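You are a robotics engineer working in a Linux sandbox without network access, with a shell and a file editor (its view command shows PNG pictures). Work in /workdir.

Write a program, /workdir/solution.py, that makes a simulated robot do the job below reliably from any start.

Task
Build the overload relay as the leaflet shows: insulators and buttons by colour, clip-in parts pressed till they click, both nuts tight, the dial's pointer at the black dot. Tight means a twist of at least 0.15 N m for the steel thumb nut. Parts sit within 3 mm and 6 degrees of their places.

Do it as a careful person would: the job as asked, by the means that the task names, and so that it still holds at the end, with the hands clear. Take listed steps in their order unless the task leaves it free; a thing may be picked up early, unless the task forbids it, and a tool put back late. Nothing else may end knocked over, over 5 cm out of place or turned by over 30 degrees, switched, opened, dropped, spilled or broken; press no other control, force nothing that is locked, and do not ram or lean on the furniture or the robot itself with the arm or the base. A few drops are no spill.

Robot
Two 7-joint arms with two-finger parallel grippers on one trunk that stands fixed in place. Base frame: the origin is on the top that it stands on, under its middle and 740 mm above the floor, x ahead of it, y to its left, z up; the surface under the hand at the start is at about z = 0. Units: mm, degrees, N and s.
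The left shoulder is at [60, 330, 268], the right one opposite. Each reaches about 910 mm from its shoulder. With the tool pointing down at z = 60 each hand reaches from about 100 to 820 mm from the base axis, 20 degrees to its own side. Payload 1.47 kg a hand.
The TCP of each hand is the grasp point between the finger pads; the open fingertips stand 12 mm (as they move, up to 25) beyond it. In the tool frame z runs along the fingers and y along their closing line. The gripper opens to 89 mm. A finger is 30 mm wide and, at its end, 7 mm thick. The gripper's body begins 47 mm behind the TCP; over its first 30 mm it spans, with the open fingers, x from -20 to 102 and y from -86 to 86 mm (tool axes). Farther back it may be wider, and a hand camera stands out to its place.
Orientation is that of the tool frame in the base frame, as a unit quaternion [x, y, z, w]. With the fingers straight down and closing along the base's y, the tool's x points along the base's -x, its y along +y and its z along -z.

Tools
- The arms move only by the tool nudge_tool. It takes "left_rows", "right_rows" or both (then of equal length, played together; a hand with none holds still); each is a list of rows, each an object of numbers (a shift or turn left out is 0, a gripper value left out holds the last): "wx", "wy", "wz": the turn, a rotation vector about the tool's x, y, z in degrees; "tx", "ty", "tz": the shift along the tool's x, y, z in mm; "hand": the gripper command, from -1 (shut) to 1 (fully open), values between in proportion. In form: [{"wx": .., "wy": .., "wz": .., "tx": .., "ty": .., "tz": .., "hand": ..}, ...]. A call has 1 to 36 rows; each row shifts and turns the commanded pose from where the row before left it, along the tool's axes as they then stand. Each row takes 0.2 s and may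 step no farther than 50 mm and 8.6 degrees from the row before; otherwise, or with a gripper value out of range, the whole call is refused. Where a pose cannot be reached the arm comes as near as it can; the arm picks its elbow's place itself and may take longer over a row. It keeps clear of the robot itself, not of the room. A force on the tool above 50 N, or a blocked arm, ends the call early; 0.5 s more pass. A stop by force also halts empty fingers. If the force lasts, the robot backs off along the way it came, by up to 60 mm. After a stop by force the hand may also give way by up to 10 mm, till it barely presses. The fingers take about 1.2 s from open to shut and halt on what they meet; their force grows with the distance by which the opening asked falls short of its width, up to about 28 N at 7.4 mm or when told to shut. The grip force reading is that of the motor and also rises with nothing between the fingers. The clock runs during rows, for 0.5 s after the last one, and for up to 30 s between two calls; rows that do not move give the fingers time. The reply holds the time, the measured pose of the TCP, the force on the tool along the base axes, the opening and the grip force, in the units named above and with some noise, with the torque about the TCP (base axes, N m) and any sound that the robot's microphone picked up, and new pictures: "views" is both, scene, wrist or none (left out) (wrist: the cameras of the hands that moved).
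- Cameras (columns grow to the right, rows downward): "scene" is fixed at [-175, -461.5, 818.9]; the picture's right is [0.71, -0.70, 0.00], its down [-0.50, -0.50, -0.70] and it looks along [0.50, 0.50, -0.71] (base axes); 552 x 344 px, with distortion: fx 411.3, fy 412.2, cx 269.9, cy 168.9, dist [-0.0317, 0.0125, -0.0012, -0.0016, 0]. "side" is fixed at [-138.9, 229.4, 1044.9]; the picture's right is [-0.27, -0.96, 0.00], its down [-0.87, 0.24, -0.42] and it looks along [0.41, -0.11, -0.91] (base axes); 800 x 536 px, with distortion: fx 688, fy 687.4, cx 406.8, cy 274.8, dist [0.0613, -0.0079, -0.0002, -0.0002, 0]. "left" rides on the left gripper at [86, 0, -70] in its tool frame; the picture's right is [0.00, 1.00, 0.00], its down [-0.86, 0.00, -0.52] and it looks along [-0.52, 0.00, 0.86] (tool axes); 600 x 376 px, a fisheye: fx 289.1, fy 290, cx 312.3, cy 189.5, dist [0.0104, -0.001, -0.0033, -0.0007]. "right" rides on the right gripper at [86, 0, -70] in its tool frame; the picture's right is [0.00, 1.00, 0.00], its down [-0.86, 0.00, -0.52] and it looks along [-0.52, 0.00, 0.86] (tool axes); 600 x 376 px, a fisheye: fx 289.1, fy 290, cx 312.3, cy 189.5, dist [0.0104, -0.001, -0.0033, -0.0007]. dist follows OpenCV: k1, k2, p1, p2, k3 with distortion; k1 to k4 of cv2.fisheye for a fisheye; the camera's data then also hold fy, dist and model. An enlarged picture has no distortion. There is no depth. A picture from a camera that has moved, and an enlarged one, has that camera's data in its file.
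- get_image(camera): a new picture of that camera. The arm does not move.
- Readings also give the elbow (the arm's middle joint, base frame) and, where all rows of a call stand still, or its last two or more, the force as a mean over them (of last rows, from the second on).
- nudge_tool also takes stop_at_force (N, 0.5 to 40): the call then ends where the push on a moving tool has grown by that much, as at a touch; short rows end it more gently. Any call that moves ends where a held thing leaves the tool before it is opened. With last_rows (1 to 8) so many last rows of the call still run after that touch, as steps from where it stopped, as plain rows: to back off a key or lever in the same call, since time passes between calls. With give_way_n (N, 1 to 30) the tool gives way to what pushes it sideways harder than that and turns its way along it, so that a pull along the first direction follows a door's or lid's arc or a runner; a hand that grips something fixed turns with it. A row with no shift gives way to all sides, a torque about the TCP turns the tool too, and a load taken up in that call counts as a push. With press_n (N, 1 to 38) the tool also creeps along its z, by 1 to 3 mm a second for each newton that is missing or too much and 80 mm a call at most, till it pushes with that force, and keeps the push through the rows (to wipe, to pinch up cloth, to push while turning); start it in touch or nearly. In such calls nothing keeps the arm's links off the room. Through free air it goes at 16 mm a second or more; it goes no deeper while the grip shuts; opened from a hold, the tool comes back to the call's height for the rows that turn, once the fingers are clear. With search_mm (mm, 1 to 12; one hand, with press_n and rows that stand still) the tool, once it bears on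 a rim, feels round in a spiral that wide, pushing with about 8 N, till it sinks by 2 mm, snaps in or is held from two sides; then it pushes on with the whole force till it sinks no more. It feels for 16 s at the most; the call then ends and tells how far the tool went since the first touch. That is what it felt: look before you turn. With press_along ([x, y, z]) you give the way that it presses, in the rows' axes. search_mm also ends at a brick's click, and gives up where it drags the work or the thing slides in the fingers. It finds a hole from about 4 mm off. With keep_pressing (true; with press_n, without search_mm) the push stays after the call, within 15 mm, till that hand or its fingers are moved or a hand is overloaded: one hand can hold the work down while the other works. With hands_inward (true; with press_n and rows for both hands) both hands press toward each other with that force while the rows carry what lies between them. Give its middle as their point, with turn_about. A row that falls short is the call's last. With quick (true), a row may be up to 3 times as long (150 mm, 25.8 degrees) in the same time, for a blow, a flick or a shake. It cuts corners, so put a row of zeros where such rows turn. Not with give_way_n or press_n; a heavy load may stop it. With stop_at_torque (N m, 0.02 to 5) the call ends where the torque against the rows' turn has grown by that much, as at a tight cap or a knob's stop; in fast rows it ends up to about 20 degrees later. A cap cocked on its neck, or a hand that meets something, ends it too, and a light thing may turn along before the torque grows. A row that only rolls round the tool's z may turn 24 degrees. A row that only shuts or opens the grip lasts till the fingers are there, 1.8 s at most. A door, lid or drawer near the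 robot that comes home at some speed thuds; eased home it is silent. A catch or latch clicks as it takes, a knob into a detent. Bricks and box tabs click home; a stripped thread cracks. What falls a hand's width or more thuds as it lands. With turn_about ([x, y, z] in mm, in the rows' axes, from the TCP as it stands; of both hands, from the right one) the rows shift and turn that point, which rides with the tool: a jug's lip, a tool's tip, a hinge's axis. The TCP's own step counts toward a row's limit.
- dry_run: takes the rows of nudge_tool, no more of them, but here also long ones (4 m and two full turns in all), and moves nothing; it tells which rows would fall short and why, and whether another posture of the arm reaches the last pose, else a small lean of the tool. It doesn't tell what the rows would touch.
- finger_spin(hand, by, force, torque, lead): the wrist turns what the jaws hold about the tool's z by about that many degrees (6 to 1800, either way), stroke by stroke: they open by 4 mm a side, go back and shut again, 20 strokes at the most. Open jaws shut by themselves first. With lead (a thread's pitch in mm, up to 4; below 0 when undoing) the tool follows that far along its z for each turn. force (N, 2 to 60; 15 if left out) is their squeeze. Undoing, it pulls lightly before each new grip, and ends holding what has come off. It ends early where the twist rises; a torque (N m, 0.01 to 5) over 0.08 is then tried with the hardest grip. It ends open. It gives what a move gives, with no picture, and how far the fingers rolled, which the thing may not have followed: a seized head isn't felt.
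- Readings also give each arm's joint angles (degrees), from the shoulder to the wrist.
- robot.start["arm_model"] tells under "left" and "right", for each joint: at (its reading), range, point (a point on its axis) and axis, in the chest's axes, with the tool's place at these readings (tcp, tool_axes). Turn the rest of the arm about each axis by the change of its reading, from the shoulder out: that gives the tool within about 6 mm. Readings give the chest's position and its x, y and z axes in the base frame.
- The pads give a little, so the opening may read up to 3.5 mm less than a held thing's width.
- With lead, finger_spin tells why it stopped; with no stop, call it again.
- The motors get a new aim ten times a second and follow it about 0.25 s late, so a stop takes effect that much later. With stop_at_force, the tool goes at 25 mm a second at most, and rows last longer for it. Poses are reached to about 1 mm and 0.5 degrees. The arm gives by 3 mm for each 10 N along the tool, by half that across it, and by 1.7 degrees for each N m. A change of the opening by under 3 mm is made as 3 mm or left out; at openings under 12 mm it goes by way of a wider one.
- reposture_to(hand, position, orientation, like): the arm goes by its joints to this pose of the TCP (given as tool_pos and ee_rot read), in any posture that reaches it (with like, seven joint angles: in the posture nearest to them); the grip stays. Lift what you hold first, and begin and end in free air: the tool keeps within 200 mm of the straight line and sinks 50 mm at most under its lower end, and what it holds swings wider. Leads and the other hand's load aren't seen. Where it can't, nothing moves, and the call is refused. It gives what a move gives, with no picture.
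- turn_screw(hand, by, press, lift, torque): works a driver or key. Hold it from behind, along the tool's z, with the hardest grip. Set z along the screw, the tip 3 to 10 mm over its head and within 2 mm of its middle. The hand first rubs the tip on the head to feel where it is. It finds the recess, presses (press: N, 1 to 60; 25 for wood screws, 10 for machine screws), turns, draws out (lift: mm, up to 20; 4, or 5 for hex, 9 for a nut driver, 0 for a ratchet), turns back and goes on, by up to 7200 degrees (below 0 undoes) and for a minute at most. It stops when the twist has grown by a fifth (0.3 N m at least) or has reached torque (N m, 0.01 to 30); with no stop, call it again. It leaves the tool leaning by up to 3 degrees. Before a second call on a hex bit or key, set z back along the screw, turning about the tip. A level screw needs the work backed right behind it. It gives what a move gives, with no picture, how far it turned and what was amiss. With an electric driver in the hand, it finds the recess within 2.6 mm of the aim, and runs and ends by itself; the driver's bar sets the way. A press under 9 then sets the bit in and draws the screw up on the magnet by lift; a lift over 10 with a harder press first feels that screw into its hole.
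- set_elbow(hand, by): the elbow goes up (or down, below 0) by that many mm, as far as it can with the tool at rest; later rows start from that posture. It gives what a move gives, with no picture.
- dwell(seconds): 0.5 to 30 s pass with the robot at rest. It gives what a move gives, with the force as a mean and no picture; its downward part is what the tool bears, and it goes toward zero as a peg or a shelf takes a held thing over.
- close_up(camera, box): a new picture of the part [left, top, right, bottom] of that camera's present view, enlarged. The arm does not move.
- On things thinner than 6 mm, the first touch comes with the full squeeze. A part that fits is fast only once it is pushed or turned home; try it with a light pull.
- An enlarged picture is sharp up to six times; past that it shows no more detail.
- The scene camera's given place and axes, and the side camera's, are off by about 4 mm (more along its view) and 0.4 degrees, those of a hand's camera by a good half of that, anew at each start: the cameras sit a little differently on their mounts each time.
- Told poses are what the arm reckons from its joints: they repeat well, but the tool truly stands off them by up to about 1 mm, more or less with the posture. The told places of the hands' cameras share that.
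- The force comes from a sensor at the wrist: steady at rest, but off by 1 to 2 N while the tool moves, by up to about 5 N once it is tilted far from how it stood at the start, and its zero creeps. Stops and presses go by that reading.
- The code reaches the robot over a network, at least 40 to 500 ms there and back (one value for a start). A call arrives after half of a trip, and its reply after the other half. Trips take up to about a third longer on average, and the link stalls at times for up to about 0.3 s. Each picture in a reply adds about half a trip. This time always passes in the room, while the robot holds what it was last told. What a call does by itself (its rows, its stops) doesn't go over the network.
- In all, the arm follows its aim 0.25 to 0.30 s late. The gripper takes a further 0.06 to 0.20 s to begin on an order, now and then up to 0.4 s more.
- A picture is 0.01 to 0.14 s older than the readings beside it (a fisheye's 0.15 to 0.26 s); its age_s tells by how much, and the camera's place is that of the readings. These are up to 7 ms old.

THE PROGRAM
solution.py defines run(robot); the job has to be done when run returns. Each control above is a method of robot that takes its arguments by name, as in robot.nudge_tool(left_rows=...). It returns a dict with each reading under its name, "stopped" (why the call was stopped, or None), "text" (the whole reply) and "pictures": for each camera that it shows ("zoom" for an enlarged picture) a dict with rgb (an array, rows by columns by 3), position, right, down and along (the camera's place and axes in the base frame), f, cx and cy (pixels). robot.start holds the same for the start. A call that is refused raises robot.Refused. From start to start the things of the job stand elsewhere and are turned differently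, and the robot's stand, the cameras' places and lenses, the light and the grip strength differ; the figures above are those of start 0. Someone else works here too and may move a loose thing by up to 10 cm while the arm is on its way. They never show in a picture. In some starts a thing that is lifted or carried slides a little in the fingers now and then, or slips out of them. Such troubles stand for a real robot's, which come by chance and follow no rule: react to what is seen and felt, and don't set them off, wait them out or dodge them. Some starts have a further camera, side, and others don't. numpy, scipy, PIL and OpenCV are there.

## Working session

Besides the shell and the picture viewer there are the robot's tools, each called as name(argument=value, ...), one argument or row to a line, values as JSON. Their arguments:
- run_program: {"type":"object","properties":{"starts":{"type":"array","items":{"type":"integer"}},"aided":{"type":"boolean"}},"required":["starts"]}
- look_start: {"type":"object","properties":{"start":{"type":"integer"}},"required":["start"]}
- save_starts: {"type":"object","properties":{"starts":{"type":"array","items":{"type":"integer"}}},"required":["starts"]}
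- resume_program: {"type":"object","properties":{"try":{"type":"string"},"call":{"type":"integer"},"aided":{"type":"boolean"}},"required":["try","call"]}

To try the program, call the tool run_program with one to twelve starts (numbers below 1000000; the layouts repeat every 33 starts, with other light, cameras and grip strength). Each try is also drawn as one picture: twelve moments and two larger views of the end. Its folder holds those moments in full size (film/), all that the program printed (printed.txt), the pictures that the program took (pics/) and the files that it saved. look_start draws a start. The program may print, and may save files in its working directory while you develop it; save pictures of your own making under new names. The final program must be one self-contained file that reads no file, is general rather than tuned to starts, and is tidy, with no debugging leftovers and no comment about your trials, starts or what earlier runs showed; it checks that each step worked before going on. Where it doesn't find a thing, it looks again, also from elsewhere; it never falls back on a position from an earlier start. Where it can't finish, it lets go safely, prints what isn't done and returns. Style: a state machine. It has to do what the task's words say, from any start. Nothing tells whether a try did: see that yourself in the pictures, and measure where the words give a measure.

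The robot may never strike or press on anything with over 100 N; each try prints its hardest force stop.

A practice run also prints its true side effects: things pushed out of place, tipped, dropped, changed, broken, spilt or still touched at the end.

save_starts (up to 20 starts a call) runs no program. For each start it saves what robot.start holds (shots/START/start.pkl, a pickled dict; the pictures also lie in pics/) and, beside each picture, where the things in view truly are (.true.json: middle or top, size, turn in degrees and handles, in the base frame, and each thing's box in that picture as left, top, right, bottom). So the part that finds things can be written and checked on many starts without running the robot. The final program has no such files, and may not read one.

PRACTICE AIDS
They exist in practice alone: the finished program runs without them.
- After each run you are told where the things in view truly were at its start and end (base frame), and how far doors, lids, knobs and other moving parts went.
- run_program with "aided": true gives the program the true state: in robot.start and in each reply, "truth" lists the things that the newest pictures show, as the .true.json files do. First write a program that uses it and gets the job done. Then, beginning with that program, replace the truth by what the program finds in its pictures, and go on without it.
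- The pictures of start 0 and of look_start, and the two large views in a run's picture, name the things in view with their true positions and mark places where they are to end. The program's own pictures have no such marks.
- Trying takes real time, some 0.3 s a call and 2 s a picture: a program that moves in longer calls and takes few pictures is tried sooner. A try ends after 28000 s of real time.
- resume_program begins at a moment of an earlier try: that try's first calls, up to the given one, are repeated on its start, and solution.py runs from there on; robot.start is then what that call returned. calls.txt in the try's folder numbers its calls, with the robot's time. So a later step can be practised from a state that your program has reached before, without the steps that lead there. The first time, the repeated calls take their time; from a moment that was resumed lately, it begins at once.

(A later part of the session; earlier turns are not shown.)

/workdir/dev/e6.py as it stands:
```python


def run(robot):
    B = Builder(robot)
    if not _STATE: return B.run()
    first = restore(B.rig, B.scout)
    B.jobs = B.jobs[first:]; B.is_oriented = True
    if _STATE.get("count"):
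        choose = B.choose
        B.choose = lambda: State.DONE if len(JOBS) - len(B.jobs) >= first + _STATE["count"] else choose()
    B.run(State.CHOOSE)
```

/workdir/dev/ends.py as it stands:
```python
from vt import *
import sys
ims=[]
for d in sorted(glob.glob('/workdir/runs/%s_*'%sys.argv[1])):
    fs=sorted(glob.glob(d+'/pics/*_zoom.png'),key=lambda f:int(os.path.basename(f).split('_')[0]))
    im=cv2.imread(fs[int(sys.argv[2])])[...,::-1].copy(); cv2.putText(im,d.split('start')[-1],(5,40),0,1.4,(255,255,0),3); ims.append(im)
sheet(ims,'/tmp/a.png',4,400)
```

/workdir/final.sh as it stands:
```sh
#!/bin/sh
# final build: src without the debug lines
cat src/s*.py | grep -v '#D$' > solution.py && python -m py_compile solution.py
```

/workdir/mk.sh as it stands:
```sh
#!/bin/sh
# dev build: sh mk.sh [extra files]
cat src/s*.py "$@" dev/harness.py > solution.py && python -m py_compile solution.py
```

View /tmp/a.png

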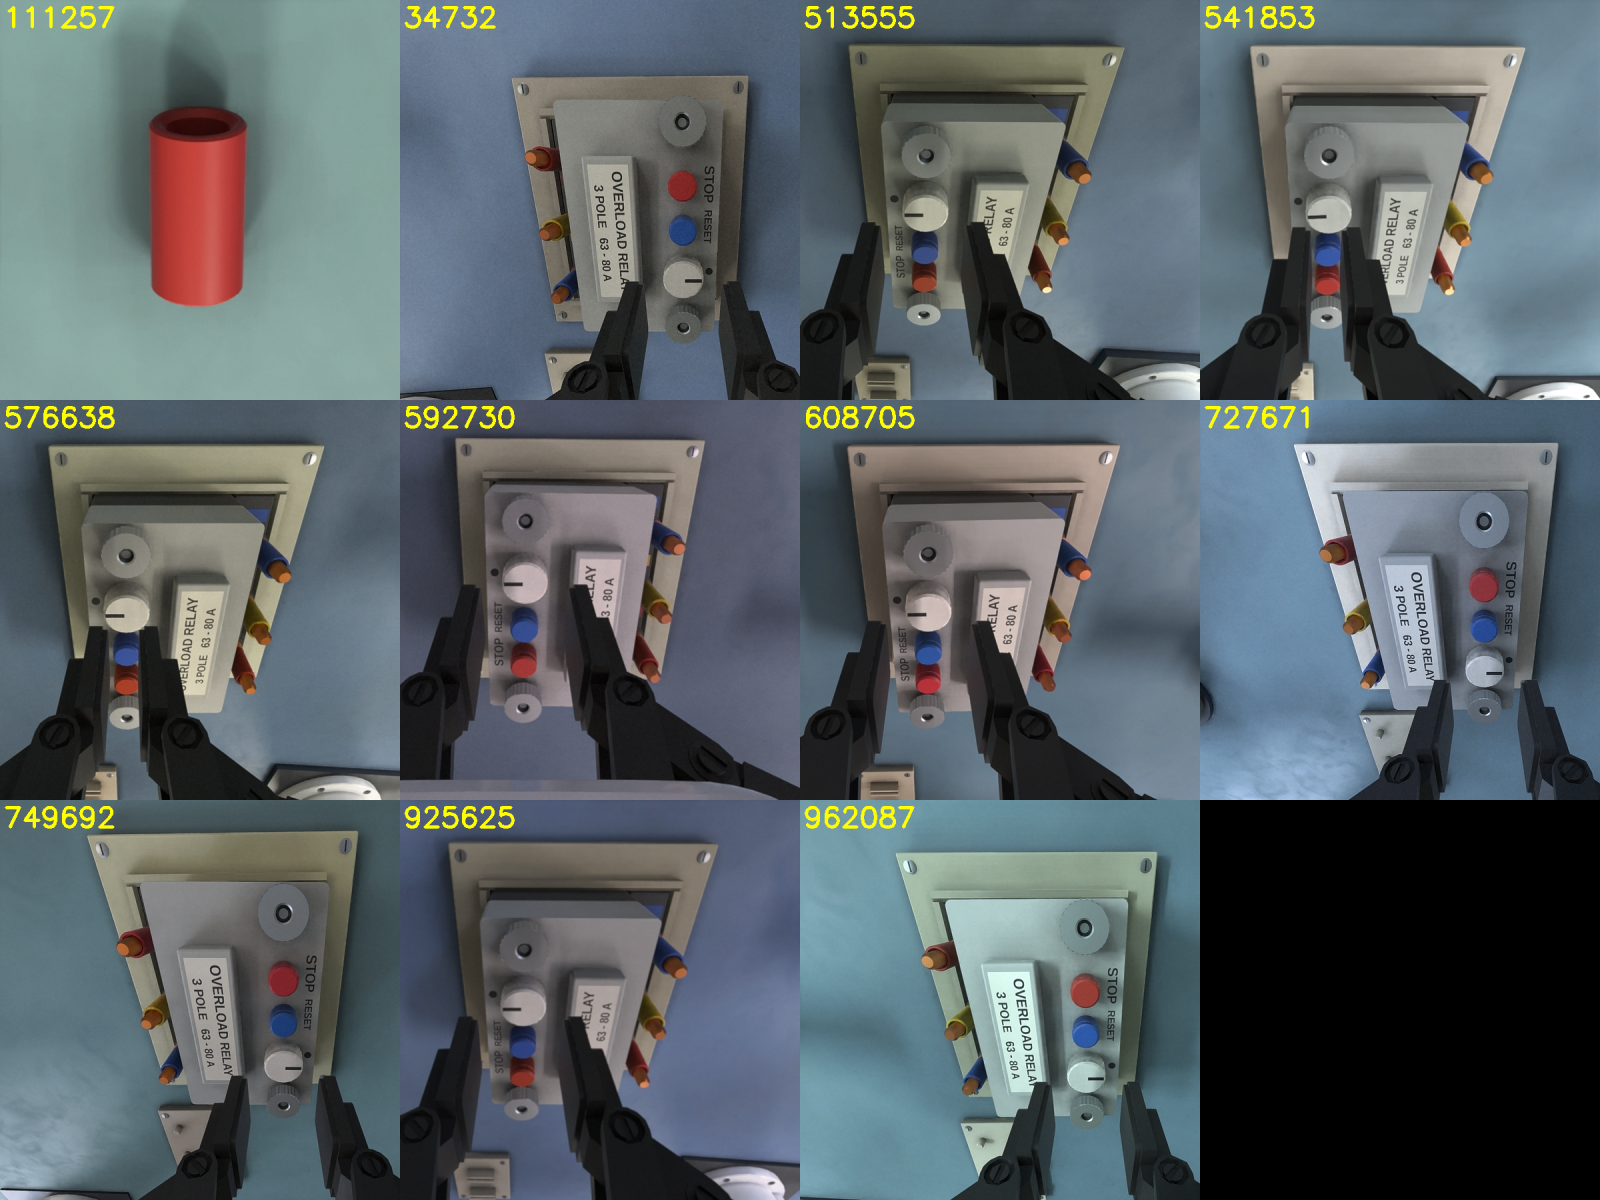

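run_program(
  starts=[111257,533082,828367,661594,652504,799048,956923,655869,669420,276778,388574,468999],
)

```text
start 111257: the program ran to its end; ended at 1960 s after 1150 calls; force stops 0; side effects: none; picture: runs/049_start111257/film.png
truly, at the start (base frame, mm): red insulator middle [191.0, -45.0, 2.0], turned 87.0 degrees; yellow insulator middle [206.0, -79.0, 16.0], turned 28.0 degrees; blue insulator middle [125.0, 121.0, 8.0], turned 10.0 degrees; red phase barrier middle [438.0, 468.0, 21.0], turned -96.0 degrees; red phase barrier middle [434.0, 424.0, 21.0], turned -96.0 degrees; white trip bar middle [572.0, 421.0, 0.0], turned -35.0 degrees; grey relay cover middle [411.0, -80.0, 16.0], turned 98.0 degrees; bimetal heater middle [414.0, 44.0, 5.0], turned -89.0 degrees; copper pin middle [271.0, 19.0, 31.0], turned -96.0 degrees; bimetal heater middle [374.0, 321.0, 5.0], turned 172.0 degrees; copper pin middle [267.0, -24.0, 31.0], turned -96.0 degrees; bimetal heater middle [617.0, 348.0, 5.0], turned 98.0 degrees; copper pin middle [262.0, -68.0, 31.0], turned -96.0 degrees; grey contact block middle [251.0, 405.0, 8.0], turned 129.0 degrees; steel thumb nut middle [241.0, -184.0, 2.0], turned -34.0 degrees; steel thumb nut middle [74.0, -100.0, 2.0], turned -147.0 degrees
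truly, at the end (base frame, mm): red insulator middle [285.0, 210.0, 43.0], turned 104.0 degrees; yellow insulator middle [282.0, 170.0, 43.0], turned -65.0 degrees; blue insulator middle [277.0, 130.0, 43.0], turned -115.0 degrees; red phase barrier middle [320.0, 186.0, 28.0], turned -96.0 degrees; red phase barrier middle [316.0, 146.0, 28.0], turned 84.0 degrees; white trip bar middle [318.0, 167.0, 50.0], turned 84.0 degrees; grey relay cover middle [337.0, 165.0, 51.0], turned -96.0 degrees; bimetal heater middle [318.0, 166.0, 33.0], turned -96.0 degrees; copper pin middle [286.0, 210.0, 38.0], turned -2.0 degrees; bimetal heater middle [314.0, 127.0, 33.0], turned -96.0 degrees; copper pin middle [282.0, 170.0, 38.0], turned -97.0 degrees; bimetal heater middle [322.0, 206.0, 33.0], turned -96.0 degrees; copper pin middle [277.0, 130.0, 38.0], turned -95.0 degrees; grey contact block middle [358.0, 160.0, 41.0], turned -96.0 degrees; steel thumb nut middle [352.0, 107.0, 67.0], turned 65.0 degrees; steel thumb nut middle [364.0, 217.0, 67.0], turned -47.0 degrees
The relay is built.

start 533082: the program ran to its end; ended at 2291 s after 1144 calls; force stops 0; side effects: none; picture: runs/049_start533082/film.png
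truly, at the start (base frame, mm): red insulator middle [181.0, -68.0, 8.0], turned 142.0 degrees; yellow insulator middle [147.0, -49.0, 8.0], turned -48.0 degrees; blue insulator middle [323.0, -12.0, 8.0], turned 18.0 degrees; red phase barrier middle [367.0, 442.0, 21.0], turned -89.0 degrees; red phase barrier middle [367.0, 398.0, 21.0], turned -89.0 degrees; white trip bar middle [319.0, 539.0, 0.0], turned 6.0 degrees; grey relay cover middle [404.0, -129.0, 16.0], turned 154.0 degrees; bimetal heater middle [290.0, 274.0, 5.0], turned 59.0 degrees; copper pin middle [254.0, -23.0, 31.0], turned -89.0 degrees; bimetal heater middle [410.0, 287.0, 5.0], turned -23.0 degrees; copper pin middle [255.0, -67.0, 31.0], turned -89.0 degrees; bimetal heater middle [155.0, 17.0, 5.0], turned 109.0 degrees; copper pin middle [255.0, -111.0, 31.0], turned -89.0 degrees; grey contact block middle [39.0, 185.0, 8.0], turned -87.0 degrees; steel thumb nut middle [118.0, -157.0, 2.0], turned -76.0 degrees; steel thumb nut middle [211.0, -320.0, 2.0], turned -147.0 degrees
truly, at the end (base frame, mm): red insulator middle [246.0, 168.0, 43.0], turned -160.0 degrees; yellow insulator middle [246.0, 128.0, 43.0], turned -154.0 degrees; blue insulator middle [247.0, 88.0, 43.0], turned -98.0 degrees; red phase barrier middle [282.0, 149.0, 28.0], turned 91.0 degrees; red phase barrier middle [283.0, 108.0, 28.0], turned 91.0 degrees; white trip bar middle [283.0, 128.0, 50.0], turned 91.0 degrees; grey relay cover middle [301.0, 128.0, 52.0], turned -89.0 degrees; bimetal heater middle [282.0, 169.0, 33.0], turned 91.0 degrees; copper pin middle [246.0, 168.0, 38.0], turned 105.0 degrees; bimetal heater middle [283.0, 89.0, 33.0], turned -89.0 degrees; copper pin middle [246.0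, 128.0, 38.0], turned 45.0 degrees; bimetal heater middle [283.0, 129.0, 33.0], turned -89.0 degrees; copper pin middle [247.0, 88.0, 38.0], turned 30.0 degrees; grey contact block middle [323.0, 127.0, 41.0], turned -89.0 degrees; steel thumb nut middle [323.0, 184.0, 67.0], turned 16.0 degrees; steel thumb nut middle [324.0, 74.0, 67.0], turned -157.0 degrees
The relay is built.

start 828367: the program ran to its end; ended at 1726 s after 1107 calls; force stops 0; side effects: none; picture: runs/049_start828367/film.png
truly, at the start (base frame, mm): red insulator middle [120.0, -226.0, 6.0], turned 72.0 degrees; yellow insulator middle [194.0, -323.0, 6.0], turned -121.0 degrees; blue insulator middle [121.0, -154.0, 6.0], turned -161.0 degrees; red phase barrier middle [379.0, 242.0, 19.0], turned -88.0 degrees; red phase barrier middle [380.0, 198.0, 19.0], turned -88.0 degrees; white trip bar middle [435.0, 89.0, -2.0], turned -56.0 degrees; grey relay cover middle [485.0, -419.0, 13.0], turned -115.0 degrees; bimetal heater middle [166.0, 66.0, 3.0], turned 113.0 degrees; copper pin middle [275.0, -225.0, 29.0], turned -88.0 degrees; bimetal heater middle [410.0, -140.0, 3.0], turned -77.0 degrees; copper pin middle [277.0, -269.0, 29.0], turned -88.0 degrees; bimetal heater middle [121.0, -109.0, 3.0], turned -56.0 degrees; copper pin middle [278.0, -313.0, 29.0], turned -88.0 degrees; grey contact block middle [501.0, 297.0, 6.0], turned 28.0 degrees; steel thumb nut middle [191.0, -475.0, 0.0], turned -131.0 degrees; steel thumb nut middle [365.0, -354.0, 0.0], turned -53.0 degrees
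truly, at the end (base frame, mm): red insulator middle [263.0, -34.0, 41.0], turned -76.0 degrees; yellow insulator middle [265.0, -74.0, 41.0], turned 103.0 degrees; blue insulator middle [266.0, -114.0, 41.0], turned 100.0 degrees; red phase barrier middle [301.0, -53.0, 26.0], turned 92.0 degrees; red phase barrier middle [302.0, -93.0, 26.0], turned 92.0 degrees; white trip bar middle [301.0, -71.0, 48.0], turned 92.0 degrees; grey relay cover middle [320.0, -72.0, 49.0], turned -88.0 degrees; bimetal heater middle [301.0, -73.0, 31.0], turned 92.0 degrees; copper pin middle [263.0, -34.0, 36.0], turned 123.0 degrees; bimetal heater middle [300.0, -33.0, 31.0], turned -88.0 degrees; copper pin middle [264.0, -74.0, 36.0], turned 152.0 degrees; bimetal heater middle [302.0, -113.0, 31.0], turned 92.0 degrees; copper pin middle [266.0, -114.0, 36.0], turned -118.0 degrees; grey contact block middle [341.0, -73.0, 38.0], turned -88.0 degrees; steel thumb nut middle [343.0, -126.0, 65.0], turned -75.0 degrees; steel thumb nut middle [340.0, -16.0, 65.0], turned -81.0 degrees
The relay is built.

start 661594: the program ran to its end; ended at 1901 s after 1193 calls; force stops 0; side effects: none; picture: runs/049_start661594/film.png
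truly, at the start (base frame, mm): red insulator middle [363.0, -64.0, 6.0], turned -124.0 degrees; yellow insulator middle [348.0, -99.0, 6.0], turned -60.0 degrees; blue insulator middle [225.0, 44.0, 1.0], turned 4.0 degrees; red phase barrier middle [355.0, 482.0, 19.0], turned -86.0 degrees; red phase barrier middle [359.0, 438.0, 19.0], turned -86.0 degrees; white trip bar middle [145.0, 235.0, -2.0], turned -51.0 degrees; grey relay cover middle [444.0, -15.0, 14.0], turned 107.0 degrees; bimetal heater middle [335.0, 356.0, 3.0], turned -53.0 degrees; copper pin middle [272.0, 11.0, 29.0], turned -86.0 degrees; bimetal heater middle [163.0, 121.0, 3.0], turned -54.0 degrees; copper pin middle [275.0, -33.0, 29.0], turned -86.0 degrees; bimetal heater middle [56.0, 173.0, 3.0], turned 44.0 degrees; copper pin middle [278.0, -77.0, 29.0], turned -86.0 degrees; grey contact block middle [144.0, 459.0, 6.0], turned -138.0 degrees; steel thumb nut middle [427.0, -155.0, 1.0], turned -172.0 degrees; steel thumb nut middle [380.0, -252.0, 1.0], turned 146.0 degrees
truly, at the end (base frame, mm): red insulator middle [252.0, 201.0, 42.0], turned -180.0 degrees; yellow insulator middle [255.0, 161.0, 42.0], turned -174.0 degrees; blue insulator middle [258.0, 121.0, 42.0], turned -84.0 degrees; red phase barrier middle [290.0, 183.0, 26.0], turned -86.0 degrees; red phase barrier middle [293.0, 144.0, 26.0], turned -86.0 degrees; white trip bar middle [292.0, 163.0, 49.0], turned 94.0 degrees; grey relay cover middle [311.0, 165.0, 50.0], turned -86.0 degrees; bimetal heater middle [295.0, 124.0, 32.0], turned -86.0 degrees; copper pin middle [252.0, 201.0, 37.0], turned -174.0 degrees; bimetal heater middle [292.0, 164.0, 32.0], turned -85.0 degrees; copper pin middle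 [255.0, 161.0, 37.0], turned 96.0 degrees; bimetal heater middle [288.0, 204.0, 32.0], turned -86.0 degrees; copper pin middle [258.0, 121.0, 37.0], turned 80.0 degrees; grey contact block middle [332.0, 165.0, 39.0], turned -86.0 degrees; steel thumb nut middle [328.0, 222.0, 66.0], turned 154.0 degrees; steel thumb nut middle [336.0, 112.0, 66.0], turned -130.0 degrees
The relay is built.

start 652504: the program ran to its end; ended at 1815 s after 1159 calls; force stops 0; side effects: none; picture: runs/049_start652504/film.png
truly, at the start (base frame, mm): red insulator middle [73.0, -126.0, 9.0], turned 85.0 degrees; yellow insulator middle [287.0, -368.0, 9.0], turned 136.0 degrees; blue insulator middle [128.0, -215.0, 9.0], turned -3.0 degrees; red phase barrier middle [405.0, 249.0, 22.0], turned -97.0 degrees; red phase barrier middle [400.0, 205.0, 22.0], turned -97.0 degrees; white trip bar middle [313.0, 291.0, 1.0], turned 83.0 degrees; grey relay cover middle [325.0, -201.0, 17.0], turned 172.0 degrees; bimetal heater middle [222.0, 110.0, 6.0], turned -56.0 degrees; copper pin middle [232.0, -197.0, 32.0], turned -97.0 degrees; bimetal heater middle [147.0, -92.0, 6.0], turned -10.0 degrees; copper pin middle [227.0, -241.0, 32.0], turned -97.0 degrees; bimetal heater middle [234.0, 210.0, 6.0], turned 126.0 degrees; copper pin middle [222.0, -285.0, 32.0], turned -97.0 degrees; grey contact block middle [311.0, 112.0, 9.0], turned -146.0 degrees; steel thumb nut middle [174.0, -383.0, 3.0], turned -48.0 degrees; steel thumb nut middle [159.0, -447.0, 3.0], turned -139.0 degrees
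truly, at the end (base frame, mm): red insulator middle [249.0, -7.0, 44.0], turned -129.0 degrees; yellow insulator middle [244.0, -47.0, 44.0], turned -54.0 degrees; blue insulator middle [240.0, -87.0, 44.0], turned -50.0 degrees; red phase barrier middle [283.0, -31.0, 29.0], turned 84.0 degrees; red phase barrier middle [279.0, -71.0, 29.0], turned 83.0 degrees; white trip bar middle [281.0, -51.0, 51.0], turned -97.0 degrees; grey relay cover middle [300.0, -54.0, 52.0], turned -97.0 degrees; bimetal heater middle [281.0, -51.0, 34.0], turned -97.0 degrees; copper pin middle [249.0, -7.0, 39.0], turned -125.0 degrees; bimetal heater middle [285.0, -11.0, 34.0], turned 83.0 degrees; copper pin middle [245.0, -47.0, 39.0], turned -95.0 degrees; bimetal heater middle [276.0, -91.0, 34.0], turned 83.0 degrees; copper pin middle [240.0, -87.0, 39.0], turned -81.0 degrees; grey contact block middle [321.0, -58.0, 42.0], turned -97.0 degrees; steel thumb nut middle [315.0, -111.0, 68.0], turned 154.0 degrees; steel thumb nut middle [327.0, -1.0, 68.0], turned 165.0 degrees
The relay is built.

start 799048: the program ran to its end; ended at 1837 s after 1075 calls; force stops 0; side effects: none; picture: runs/049_start799048/film.png
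truly, at the start (base frame, mm): red insulator middle [252.0, -167.0, 14.0], turned -102.0 degrees; yellow insulator middle [131.0, -126.0, 6.0], turned -178.0 degrees; blue insulator middle [212.0, -69.0, 6.0], turned -108.0 degrees; red phase barrier middle [396.0, 311.0, 19.0], turned -89.0 degrees; red phase barrier middle [397.0, 267.0, 19.0], turned -89.0 degrees; white trip bar middle [462.0, -35.0, -2.0], turned -94.0 degrees; grey relay cover middle [422.0, -211.0, 13.0], turned -119.0 degrees; bimetal heater middle [201.0, 132.0, 3.0], turned -33.0 degrees; copper pin middle [284.0, -154.0, 29.0], turned -89.0 degrees; bimetal heater middle [153.0, 75.0, 3.0], turned 84.0 degrees; copper pin middle [285.0, -198.0, 29.0], turned -89.0 degrees; bimetal heater middle [180.0, 19.0, 3.0], turned 155.0 degrees; copper pin middle [286.0, -242.0, 29.0], turned -89.0 degrees; grey contact block middle [313.0, 194.0, 6.0], turned -15.0 degrees; steel thumb nut middle [249.0, -325.0, 0.0], turned 121.0 degrees; steel thumb nut middle [308.0, -340.0, 0.0], turned 56.0 degrees
truly, at the end (base frame, mm): red insulator middle [276.0, 37.0, 41.0], turned -111.0 degrees; yellow insulator middle [276.0, -3.0, 41.0], turned -176.0 degrees; blue insulator middle [277.0, -42.0, 41.0], turned -105.0 degrees; red phase barrier middle [313.0, 18.0, 26.0], turned 91.0 degrees; red phase barrier middle [313.0, -22.0, 26.0], turned -89.0 degrees; white trip bar middle [313.0, -1.0, 48.0], turned -89.0 degrees; grey relay cover middle [332.0, -2.0, 49.0], turned -89.0 degrees; bimetal heater middle [312.0, 38.0, 31.0], turned 91.0 degrees; copper pin middle [275.0, 37.0, 36.0], turned 1.0 degrees; bimetal heater middle [313.0, -42.0, 31.0], turned 91.0 degrees; copper pin middle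 [276.0, -3.0, 36.0], turned 31.0 degrees; bimetal heater middle [313.0, -2.0, 31.0], turned 91.0 degrees; copper pin middle [277.0, -43.0, 36.0], turned -45.0 degrees; grey contact block middle [353.0, -3.0, 39.0], turned -89.0 degrees; steel thumb nut middle [352.0, 54.0, 65.0], turned -100.0 degrees; steel thumb nut middle [354.0, -56.0, 65.0], turned -166.0 degrees
PICK: the fingers did not close on the cover
The relay is built.

start 956923: the program ran to its end; ended at 1867 s after 1274 calls; force stops 1, the hardest at 50 N; side effects: none; picture: runs/049_start956923/film.png
truly, at the start (base frame, mm): red insulator middle [193.0, -114.0, 4.0], turned -37.0 degrees; yellow insulator middle [106.0, -193.0, 4.0], turned 20.0 degrees; blue insulator middle [184.0, -158.0, 4.0], turned 118.0 degrees; red phase barrier middle [394.0, 354.0, 17.0], turned -88.0 degrees; red phase barrier middle [395.0, 310.0, 17.0], turned -88.0 degrees; white trip bar middle [534.0, 322.0, -4.0], turned 162.0 degrees; grey relay cover middle [393.0, -154.0, 12.0], turned -91.0 degrees; bimetal heater middle [102.0, 140.0, 1.0], turned -48.0 degrees; copper pin middle [287.0, -112.0, 27.0], turned -88.0 degrees; bimetal heater middle [146.0, 10.0, 1.0], turned 15.0 degrees; copper pin middle [288.0, -156.0, 27.0], turned -88.0 degrees; bimetal heater middle [417.0, 179.0, 1.0], turned 138.0 degrees; copper pin middle [289.0, -200.0, 27.0], turned -88.0 degrees; grey contact block middle [467.0, 1.0, 4.0], turned -108.0 degrees; steel thumb nut middle [268.0, -265.0, -1.0], turned 86.0 degrees; steel thumb nut middle [316.0, -321.0, -1.0], turned 21.0 degrees
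truly, at the end (base frame, mm): red insulator middle [276.0, 79.0, 39.0], turned -95.0 degrees; yellow insulator middle [277.0, 39.0, 39.0], turned -167.0 degrees; blue insulator middle [279.0, -1.0, 39.0], turned 164.0 degrees; red phase barrier middle [313.0, 59.0, 24.0], turned -88.0 degrees; red phase barrier middle [314.0, 19.0, 24.0], turned -88.0 degrees; white trip bar middle [314.0, 39.0, 46.0], turned -88.0 degrees; grey relay cover middle [332.0, 39.0, 48.0], turned -88.0 degrees; bimetal heater middle [314.0, 40.0, 29.0], turned -88.0 degrees; copper pin middle [276.0, 79.0, 34.0], turned 62.0 degrees; bimetal heater middle [313.0, 80.0, 29.0], turned 92.0 degrees; copper pin middle [279.0, -1.0, 34.0], turned 17.0 degrees; bimetal heater middle [315.0, 0.0, 29.0], turned -88.0 degrees; copper pin middle [277.0, 39.0, 34.0], turned 125.0 degrees; grey contact block middle [354.0, 39.0, 38.0], turned -88.0 degrees; steel thumb nut middle [356.0, -14.0, 64.0], turned -42.0 degrees; steel thumb nut middle [353.0, 96.0, 64.0], turned -53.0 degrees
AIM: the left arm was stopped on its way
PICK: the fingers did not close on the copper pin
PICK: the fingers did not close on the copper pin
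AIM: the left arm was stopped on its way
INSERT: the cover slipped from the fingers
The relay is built.

start 655869: the program ran to its end; ended at 2052 s after 1066 calls; force stops 0; side effects: none; picture: runs/049_start655869/film.png
truly, at the start (base frame, mm): red insulator middle [246.0, -149.0, 15.0], turned -21.0 degrees; yellow insulator middle [147.0, -153.0, 7.0], turned -63.0 degrees; blue insulator middle [114.0, 13.0, 7.0], turned -114.0 degrees; red phase barrier middle [349.0, 358.0, 20.0], turned -84.0 degrees; red phase barrier middle [354.0, 315.0, 20.0], turned -84.0 degrees; white trip bar middle [488.0, 377.0, -1.0], turned -102.0 degrees; grey relay cover middle [453.0, -167.0, 15.0], turned 98.0 degrees; bimetal heater middle [362.0, 263.0, 4.0], turned 54.0 degrees; copper pin middle [281.0, -115.0, 30.0], turned -84.0 degrees; bimetal heater middle [270.0, 208.0, 4.0], turned -8.0 degrees; copper pin middle [286.0, -159.0, 30.0], turned -84.0 degrees; bimetal heater middle [416.0, 197.0, 4.0], turned 168.0 degrees; copper pin middle [291.0, -203.0, 30.0], turned -84.0 degrees; grey contact block middle [215.0, 301.0, 7.0], turned -131.0 degrees; steel thumb nut middle [364.0, -264.0, 2.0], turned 93.0 degrees; steel thumb nut middle [420.0, -295.0, 2.0], turned -146.0 degrees
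truly, at the end (base frame, mm): red insulator middle [254.0, 74.0, 43.0], turned -32.0 degrees; yellow insulator middle [258.0, 34.0, 43.0], turned 141.0 degrees; blue insulator middle [264.0, -5.0, 43.0], turned -32.0 degrees; red phase barrier middle [293.0, 58.0, 27.0], turned 96.0 degrees; red phase barrier middle [297.0, 18.0, 27.0], turned 96.0 degrees; white trip bar middle [296.0, 39.0, 50.0], turned -84.0 degrees; grey relay cover middle [314.0, 41.0, 51.0], turned -84.0 degrees; bimetal heater middle [291.0, 78.0, 33.0], turned -84.0 degrees; copper pin middle [254.0, 74.0, 38.0], turned 21.0 degrees; bimetal heater middle [295.0, 39.0, 33.0], turned -84.0 degrees; copper pin middle [259.0, 35.0, 38.0], turned 96.0 degrees; bimetal heater middle [300.0, -1.0, 33.0], turned -84.0 degrees; copper pin middle [263.0, -5.0, 38.0], turned 126.0 degrees; grey contact block middle [336.0, 41.0, 40.0], turned -84.0 degrees; steel thumb nut middle [341.0, -12.0, 67.0], turned -16.0 degrees; steel thumb nut middle [329.0, 98.0, 67.0], turned 3.0 degrees
The relay is built.

start 669420: the program ran to its end; ended at 1795 s after 1170 calls; force stops 0; side effects: none; picture: runs/049_start669420/film.png
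truly, at the start (base frame, mm): red insulator middle [28.0, -151.0, 4.0], turned 136.0 degrees; yellow insulator middle [62.0, -207.0, 4.0], turned -15.0 degrees; blue insulator middle [123.0, -2.0, 4.0], turned 93.0 degrees; red phase barrier middle [294.0, 316.0, 17.0], turned -83.0 degrees; red phase barrier middle [299.0, 273.0, 17.0], turned -83.0 degrees; white trip bar middle [183.0, 305.0, -4.0], turned 126.0 degrees; grey relay cover middle [432.0, -388.0, 12.0], turned -65.0 degrees; bimetal heater middle [248.0, 206.0, 1.0], turned -140.0 degrees; copper pin middle [228.0, -157.0, 27.0], turned -83.0 degrees; bimetal heater middle [295.0, 373.0, 1.0], turned -120.0 degrees; copper pin middle [233.0, -201.0, 27.0], turned -83.0 degrees; bimetal heater middle [382.0, 41.0, 1.0], turned 107.0 degrees; copper pin middle [238.0, -245.0, 27.0], turned -83.0 degrees; grey contact block middle [157.0, 172.0, 4.0], turned -24.0 degrees; steel thumb nut middle [153.0, -363.0, -2.0], turned -3.0 degrees; steel thumb nut middle [150.0, -322.0, -2.0], turned 5.0 degrees
truly, at the end (base frame, mm): red insulator middle [201.0, 32.0, 39.0], turned -95.0 degrees; yellow insulator middle [205.0, -7.0, 39.0], turned -159.0 degrees; blue insulator middle [210.0, -47.0, 39.0], turned 145.0 degrees; red phase barrier middle [239.0, 16.0, 24.0], turned -83.0 degrees; red phase barrier middle [244.0, -24.0, 24.0], turned -83.0 degrees; white trip bar middle [241.0, -2.0, 46.0], turned -83.0 degrees; grey relay cover middle [260.0, -1.0, 48.0], turned -83.0 degrees; bimetal heater middle [241.0, -3.0, 29.0], turned 96.0 degrees; copper pin middle [200.0, 32.0, 34.0], turned 154.0 degrees; bimetal heater middle [237.0, 36.0, 29.0], turned -84.0 degrees; copper pin middle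 [205.0, -8.0, 34.0], turned 147.0 degrees; bimetal heater middle [246.0, -43.0, 29.0], turned -83.0 degrees; copper pin middle [210.0, -47.0, 34.0], turned 142.0 degrees; grey contact block middle [282.0, -1.0, 37.0], turned -83.0 degrees; steel thumb nut middle [275.0, 56.0, 63.0], turned -54.0 degrees; steel thumb nut middle [288.0, -53.0, 63.0], turned -26.0 degrees
PICK: the left hand fell short
The relay is built.

start 276778: the program ran to its end; ended at 2227 s after 1151 calls; force stops 0; side effects: none; picture: runs/049_start276778/film.png
truly, at the start (base frame, mm): red insulator middle [350.0, -242.0, 7.0], turned 154.0 degrees; yellow insulator middle [116.0, -170.0, 7.0], turned -152.0 degrees; blue insulator middle [193.0, -145.0, 7.0], turned 117.0 degrees; red phase barrier middle [416.0, 323.0, 20.0], turned -91.0 degrees; red phase barrier middle [415.0, 279.0, 20.0], turned -91.0 degrees; white trip bar middle [465.0, -69.0, -1.0], turned -113.0 degrees; grey relay cover middle [509.0, -282.0, 14.0], turned -39.0 degrees; bimetal heater middle [228.0, 45.0, 4.0], turned 26.0 degrees; copper pin middle [287.0, -138.0, 30.0], turned -91.0 degrees; bimetal heater middle [310.0, 303.0, 4.0], turned -17.0 degrees; copper pin middle [286.0, -182.0, 30.0], turned -91.0 degrees; bimetal heater middle [502.0, 210.0, 4.0], turned 22.0 degrees; copper pin middle [286.0, -226.0, 30.0], turned -91.0 degrees; grey contact block middle [334.0, 183.0, 7.0], turned 26.0 degrees; steel thumb nut middle [264.0, -352.0, 1.0], turned 123.0 degrees; steel thumb nut middle [173.0, -326.0, 1.0], turned -137.0 degrees
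truly, at the end (base frame, mm): red insulator middle [286.0, 54.0, 42.0], turned -111.0 degrees; yellow insulator middle [285.0, 14.0, 42.0], turned 59.0 degrees; blue insulator middle [284.0, -27.0, 42.0], turned -99.0 degrees; red phase barrier middle [322.0, 33.0, 27.0], turned 89.0 degrees; red phase barrier middle [321.0, -7.0, 27.0], turned 89.0 degrees; white trip bar middle [321.0, 12.0, 49.0], turned 89.0 degrees; grey relay cover middle [339.0, 13.0, 50.0], turned -91.0 degrees; bimetal heater middle [322.0, 53.0, 32.0], turned 89.0 degrees; copper pin middle [286.0, 53.0, 37.0], turned 166.0 degrees; bimetal heater middle [321.0, 13.0, 32.0], turned -91.0 degrees; copper pin middle [285.0, 13.0, 37.0], turned -91.0 degrees; bimetal heater middle [320.0, -27.0, 32.0], turned -91.0 degrees; copper pin middle [284.0, -27.0, 37.0], turned 166.0 degrees; grey contact block middle [362.0, 10.0, 39.0], turned -91.0 degrees; steel thumb nut middle [363.0, 67.0, 66.0], turned 175.0 degrees; steel thumb nut middle [361.0, -43.0, 66.0], turned -89.0 degrees
PICK: the yellow insulator is not where it was
AIM: the right arm did not get where it was sent
AIM: the right arm did not get where it was sent
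AIM: the right arm did not get where it was sent
The relay is built.

start 388574: the program ran to its end; ended at 2268 s after 1269 calls; force stops 0; side effects: none; picture: runs/049_start388574/film.png
truly, at the start (base frame, mm): red insulator middle [384.0, -200.0, 6.0], turned 90.0 degrees; yellow insulator middle [170.0, -311.0, 6.0], turned 149.0 degrees; blue insulator middle [305.0, -222.0, 6.0], turned 17.0 degrees; red phase barrier middle [342.0, 294.0, 19.0], turned -90.0 degrees; red phase barrier middle [343.0, 250.0, 19.0], turned -90.0 degrees; white trip bar middle [337.0, 148.0, -2.0], turned 62.0 degrees; grey relay cover middle [145.0, -499.0, 13.0], turned -173.0 degrees; bimetal heater middle [116.0, 168.0, 3.0], turned -149.0 degrees; copper pin middle [226.0, -170.0, 29.0], turned -90.0 degrees; bimetal heater middle [135.0, 233.0, 3.0], turned -135.0 degrees; copper pin middle [226.0, -214.0, 29.0], turned -90.0 degrees; bimetal heater middle [388.0, 323.0, 3.0], turned -101.0 degrees; copper pin middle [226.0, -258.0, 29.0], turned -90.0 degrees; grey contact block middle [172.0, 357.0, 6.0], turned -41.0 degrees; steel thumb nut middle [125.0, -215.0, 0.0], turned 147.0 degrees; steel thumb nut middle [239.0, -401.0, 0.0], turned -101.0 degrees
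truly, at the end (base frame, mm): red insulator middle [219.0, 21.0, 41.0], turned -74.0 degrees; yellow insulator middle [219.0, -18.0, 41.0], turned -158.0 degrees; blue insulator middle [219.0, -58.0, 41.0], turned -148.0 degrees; red phase barrier middle [256.0, 1.0, 26.0], turned -90.0 degrees; red phase barrier middle [256.0, -39.0, 26.0], turned -90.0 degrees; white trip bar middle [255.0, -18.0, 48.0], turned 90.0 degrees; grey relay cover middle [275.0, -18.0, 49.0], turned -90.0 degrees; bimetal heater middle [256.0, -58.0, 31.0], turned -90.0 degrees; copper pin middle [219.0, 22.0, 36.0], turned 13.0 degrees; bimetal heater middle [256.0, -18.0, 31.0], turned 90.0 degrees; copper pin middle [219.0, -18.0, 36.0], turned 29.0 degrees; bimetal heater middle [256.0, 22.0, 31.0], turned 90.0 degrees; copper pin middle [220.0, -58.0, 36.0], turned 43.0 degrees; grey contact block middle [296.0, -20.0, 38.0], turned -90.0 degrees; steel thumb nut middle [296.0, 37.0, 65.0], turned 7.0 degrees; steel thumb nut middle [297.0, -73.0, 65.0], turned -17.0 degrees
The relay is built.

start 468999: the program ran to its end; ended at 2370 s after 1342 calls; force stops 0; side effects: none; picture: runs/049_start468999/film.png
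truly, at the start (base frame, mm): red insulator middle [263.0, -360.0, 3.0], turned 140.0 degrees; yellow insulator middle [254.0, -446.0, 3.0], turned 165.0 degrees; blue insulator middle [242.0, -282.0, 3.0], turned 99.0 degrees; red phase barrier middle [302.0, 154.0, 16.0], turned -86.0 degrees; red phase barrier middle [305.0, 110.0, 16.0], turned -86.0 degrees; white trip bar middle [61.0, -172.0, -5.0], turned -98.0 degrees; grey relay cover middle [333.0, -359.0, 11.0], turned 96.0 degrees; bimetal heater middle [171.0, -283.0, 0.0], turned 67.0 degrees; copper pin middle [211.0, -315.0, 26.0], turned -86.0 degrees; bimetal heater middle [359.0, 105.0, 0.0], turned -134.0 degrees; copper pin middle [214.0, -359.0, 26.0], turned -86.0 degrees; bimetal heater middle [379.0, -40.0, 0.0], turned -119.0 degrees; copper pin middle [216.0, -403.0, 26.0], turned -86.0 degrees; grey contact block middle [252.0, 2.0, 3.0], turned 151.0 degrees; steel thumb nut middle [161.0, -514.0, -3.0], turned -169.0 degrees; steel thumb nut middle [206.0, -473.0, -3.0], turned 98.0 degrees
truly, at the end (base frame, mm): red insulator middle [194.0, -126.0, 38.0], turned 111.0 degrees; yellow insulator middle [196.0, -165.0, 38.0], turned -158.0 degrees; blue insulator middle [198.0, -205.0, 38.0], turned -124.0 degrees; red phase barrier middle [231.0, -143.0, 23.0], turned -86.0 degrees; red phase barrier middle [234.0, -183.0, 23.0], turned 93.0 degrees; white trip bar middle [232.0, -162.0, 45.0], turned 94.0 degrees; grey relay cover middle [251.0, -161.0, 47.0], turned -86.0 degrees; bimetal heater middle [232.0, -163.0, 28.0], turned 93.0 degrees; copper pin middle [194.0, -125.0, 33.0], turned 139.0 degrees; bimetal heater middle [235.0, -203.0, 28.0], turned 93.0 degrees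; copper pin middle [196.0, -165.0, 33.0], turned -160.0 degrees; bimetal heater middle [230.0, -123.0, 28.0], turned -87.0 degrees; copper pin middle [199.0, -205.0, 33.0], turned 3.0 degrees; grey contact block middle [273.0, -163.0, 36.0], turned -86.0 degrees; steel thumb nut middle [270.0, -106.0, 62.0], turned 29.0 degrees; steel thumb nut middle [276.0, -215.0, 62.0], turned 89.0 degrees
PICK: the left hand was stopped on its way
AIM: the right arm was stopped on its way
The relay is built.
```

```bash
cd /workdir; cmp solution.py backup/final_049.py && echo same; cd dev; python ends.py 049 -4; head -3 ../runs/049_start956923/calls.txt; grep -v -E "^[0-9]+ [0-9.]+ s [a-z_]+$" ../runs/049_start956923/calls.txt | head; cat ../runs/049_start956923/printed.txt | cut -c1-200; ls ../runs/049_start956923/film
```

```text
same
1 1.9 s nudge_tool
2 2.9 s dwell
3 3.0 s close_up
AIM: the left arm was stopped on its way
PICK: the fingers did not close on the copper pin
PICK: the fingers did not close on the copper pin
AIM: the left arm was stopped on its way
INSERT: the cover slipped from the fingers
The relay is built.
00_0s.png
01_56s.png
02_103s.png
03_168s.png
04_263s.png
05_408s.png
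06_664s.png
07_824s.png
08_1020s.png
09_1260s.png
10_1555s.png
11_1867s.png
```

View /tmp/a.png

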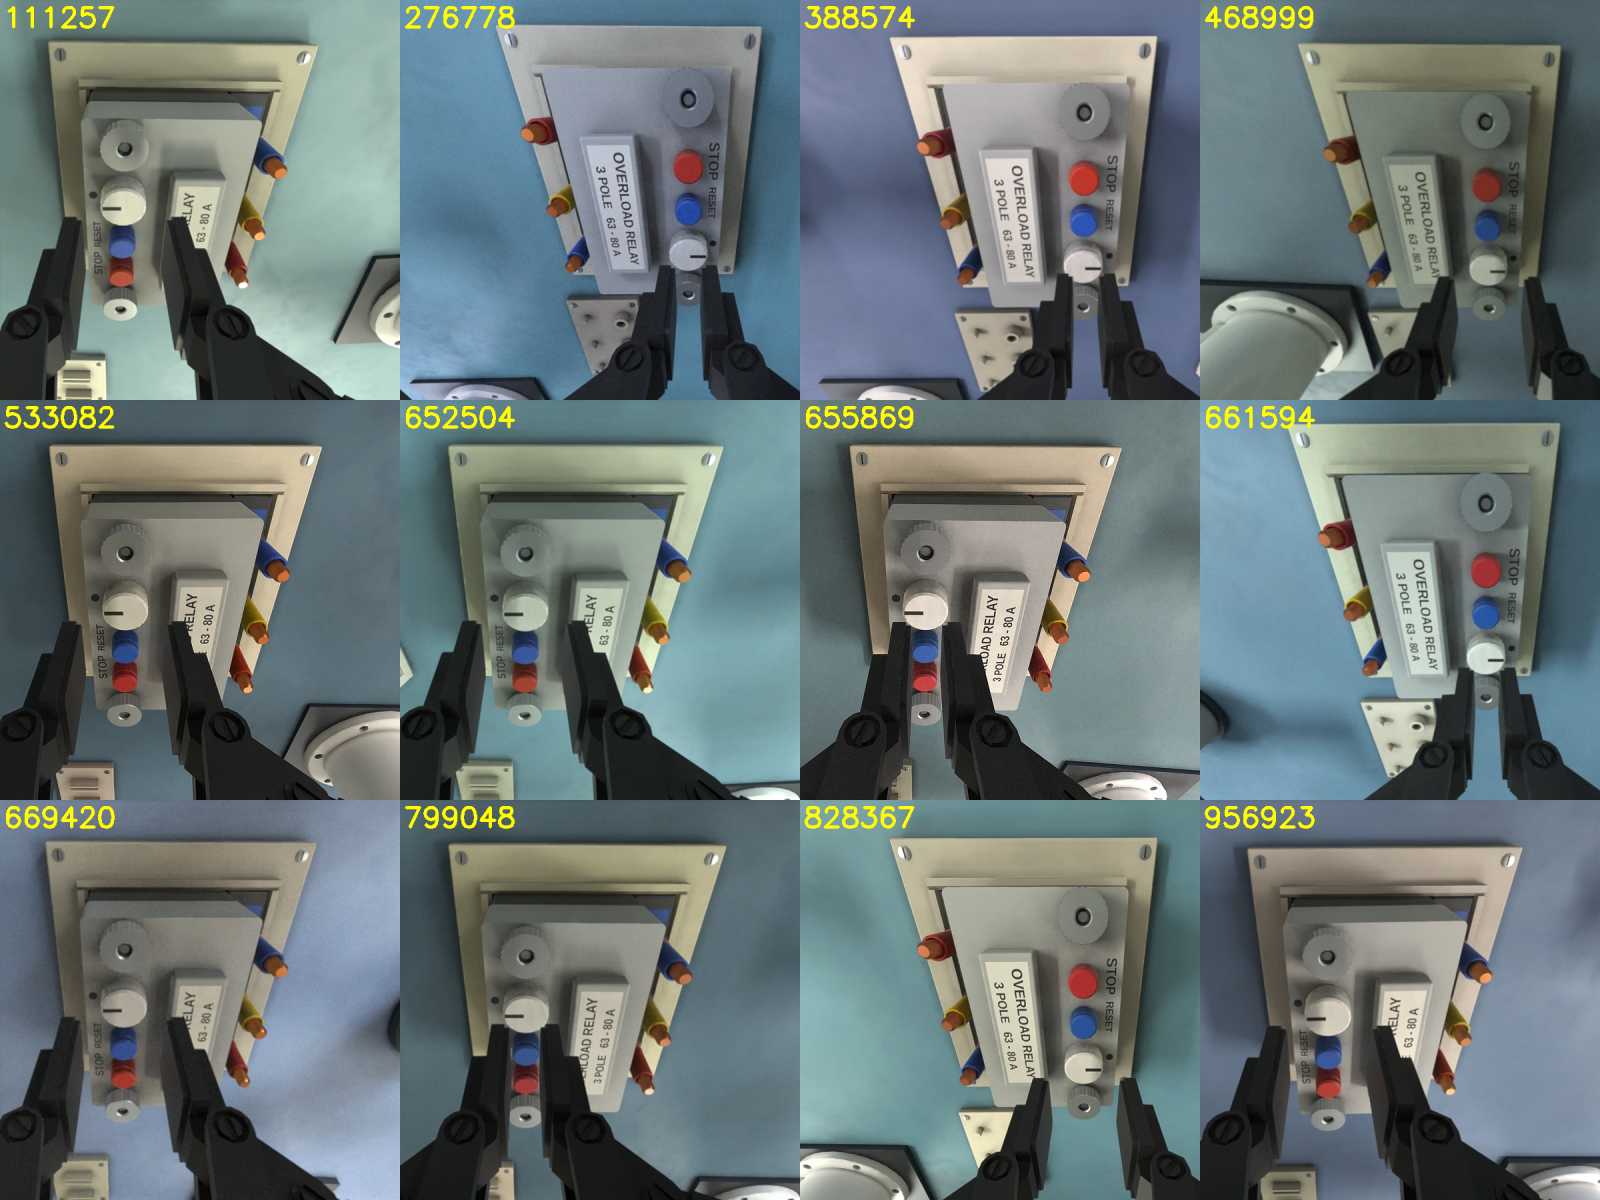

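```bash
cd /workdir; sh mk.sh dev/e6.py
```

```text
(no output)
```

run_program(
  starts=[956923,276778],
)

```text
start 956923: the program ran to its end; ended at 1560 s after 1041 calls; force stops 0; side effects: none; picture: runs/050_start956923/film.png
truly, at the start (base frame, mm): red insulator middle [193.0, -114.0, 4.0], turned -37.0 degrees; yellow insulator middle [106.0, -193.0, 4.0], turned 20.0 degrees; blue insulator middle [184.0, -158.0, 4.0], turned 118.0 degrees; red phase barrier middle [394.0, 354.0, 17.0], turned -88.0 degrees; red phase barrier middle [395.0, 310.0, 17.0], turned -88.0 degrees; white trip bar middle [534.0, 322.0, -4.0], turned 162.0 degrees; grey relay cover middle [393.0, -154.0, 12.0], turned -91.0 degrees; bimetal heater middle [102.0, 140.0, 1.0], turned -48.0 degrees; copper pin middle [287.0, -112.0, 27.0], turned -88.0 degrees; bimetal heater middle [146.0, 10.0, 1.0], turned 15.0 degrees; copper pin middle [288.0, -156.0, 27.0], turned -88.0 degrees; bimetal heater middle [417.0, 179.0, 1.0], turned 138.0 degrees; copper pin middle [289.0, -200.0, 27.0], turned -88.0 degrees; grey contact block middle [467.0, 1.0, 4.0], turned -108.0 degrees; steel thumb nut middle [268.0, -265.0, -1.0], turned 86.0 degrees; steel thumb nut middle [316.0, -321.0, -1.0], turned 21.0 degrees
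truly, at the end (base frame, mm): red insulator middle [276.0, 78.0, 39.0], turned 146.0 degrees; yellow insulator middle [277.0, 38.0, 39.0], turned -10.0 degrees; blue insulator middle [278.0, -2.0, 39.0], turned 102.0 degrees; red phase barrier middle [314.0, 59.0, 24.0], turned 92.0 degrees; red phase barrier middle [315.0, 19.0, 24.0], turned 92.0 degrees; white trip bar middle [314.0, 39.0, 46.0], turned 91.0 degrees; grey relay cover middle [333.0, 39.0, 48.0], turned -88.0 degrees; bimetal heater middle [315.0, -1.0, 29.0], turned -88.0 degrees; copper pin middle [276.0, 78.0, 34.0], turned 169.0 degrees; bimetal heater middle [314.0, 39.0, 29.0], turned -88.0 degrees; copper pin middle [277.0, 38.0, 34.0], turned -158.0 degrees; bimetal heater middle [313.0, 79.0, 29.0], turned 92.0 degrees; copper pin middle [278.0, -2.0, 34.0], turned -153.0 degrees; grey contact block middle [354.0, 38.0, 37.0], turned -88.0 degrees; steel thumb nut middle [356.0, -15.0, 64.0], turned -60.0 degrees; steel thumb nut middle [353.0, 95.0, 64.0], turned -155.0 degrees
The relay is built.

start 276778: the program ran to its end; ended at 2138 s after 1115 calls; force stops 0; side effects: none; picture: runs/050_start276778/film.png
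truly, at the start (base frame, mm): red insulator middle [350.0, -242.0, 7.0], turned 154.0 degrees; yellow insulator middle [116.0, -170.0, 7.0], turned -152.0 degrees; blue insulator middle [193.0, -145.0, 7.0], turned 117.0 degrees; red phase barrier middle [416.0, 323.0, 20.0], turned -91.0 degrees; red phase barrier middle [415.0, 279.0, 20.0], turned -91.0 degrees; white trip bar middle [465.0, -69.0, -1.0], turned -113.0 degrees; grey relay cover middle [509.0, -282.0, 14.0], turned -39.0 degrees; bimetal heater middle [228.0, 45.0, 4.0], turned 26.0 degrees; copper pin middle [287.0, -138.0, 30.0], turned -91.0 degrees; bimetal heater middle [310.0, 303.0, 4.0], turned -17.0 degrees; copper pin middle [286.0, -182.0, 30.0], turned -91.0 degrees; bimetal heater middle [502.0, 210.0, 4.0], turned 22.0 degrees; copper pin middle [286.0, -226.0, 30.0], turned -91.0 degrees; grey contact block middle [334.0, 183.0, 7.0], turned 26.0 degrees; steel thumb nut middle [264.0, -352.0, 1.0], turned 123.0 degrees; steel thumb nut middle [173.0, -326.0, 1.0], turned -137.0 degrees
truly, at the end (base frame, mm): red insulator middle [285.0, 54.0, 42.0], turned -35.0 degrees; yellow insulator middle [285.0, 13.0, 42.0], turned -125.0 degrees; blue insulator middle [284.0, -26.0, 42.0], turned 146.0 degrees; red phase barrier middle [322.0, 32.0, 27.0], turned 89.0 degrees; red phase barrier middle [321.0, -8.0, 27.0], turned -91.0 degrees; white trip bar middle [322.0, 12.0, 49.0], turned 89.0 degrees; grey relay cover middle [340.0, 12.0, 50.0], turned -91.0 degrees; bimetal heater middle [322.0, 53.0, 32.0], turned -91.0 degrees; copper pin middle [286.0, 53.0, 37.0], turned 179.0 degrees; bimetal heater middle [321.0, 13.0, 32.0], turned -91.0 degrees; copper pin middle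 [285.0, 13.0, 37.0], turned 87.0 degrees; bimetal heater middle [321.0, -27.0, 32.0], turned 89.0 degrees; copper pin middle [284.0, -27.0, 37.0], turned 94.0 degrees; grey contact block middle [362.0, 10.0, 39.0], turned -91.0 degrees; steel thumb nut middle [363.0, 67.0, 66.0], turned 66.0 degrees; steel thumb nut middle [361.0, -43.0, 66.0], turned -73.0 degrees
The relay is built.
```

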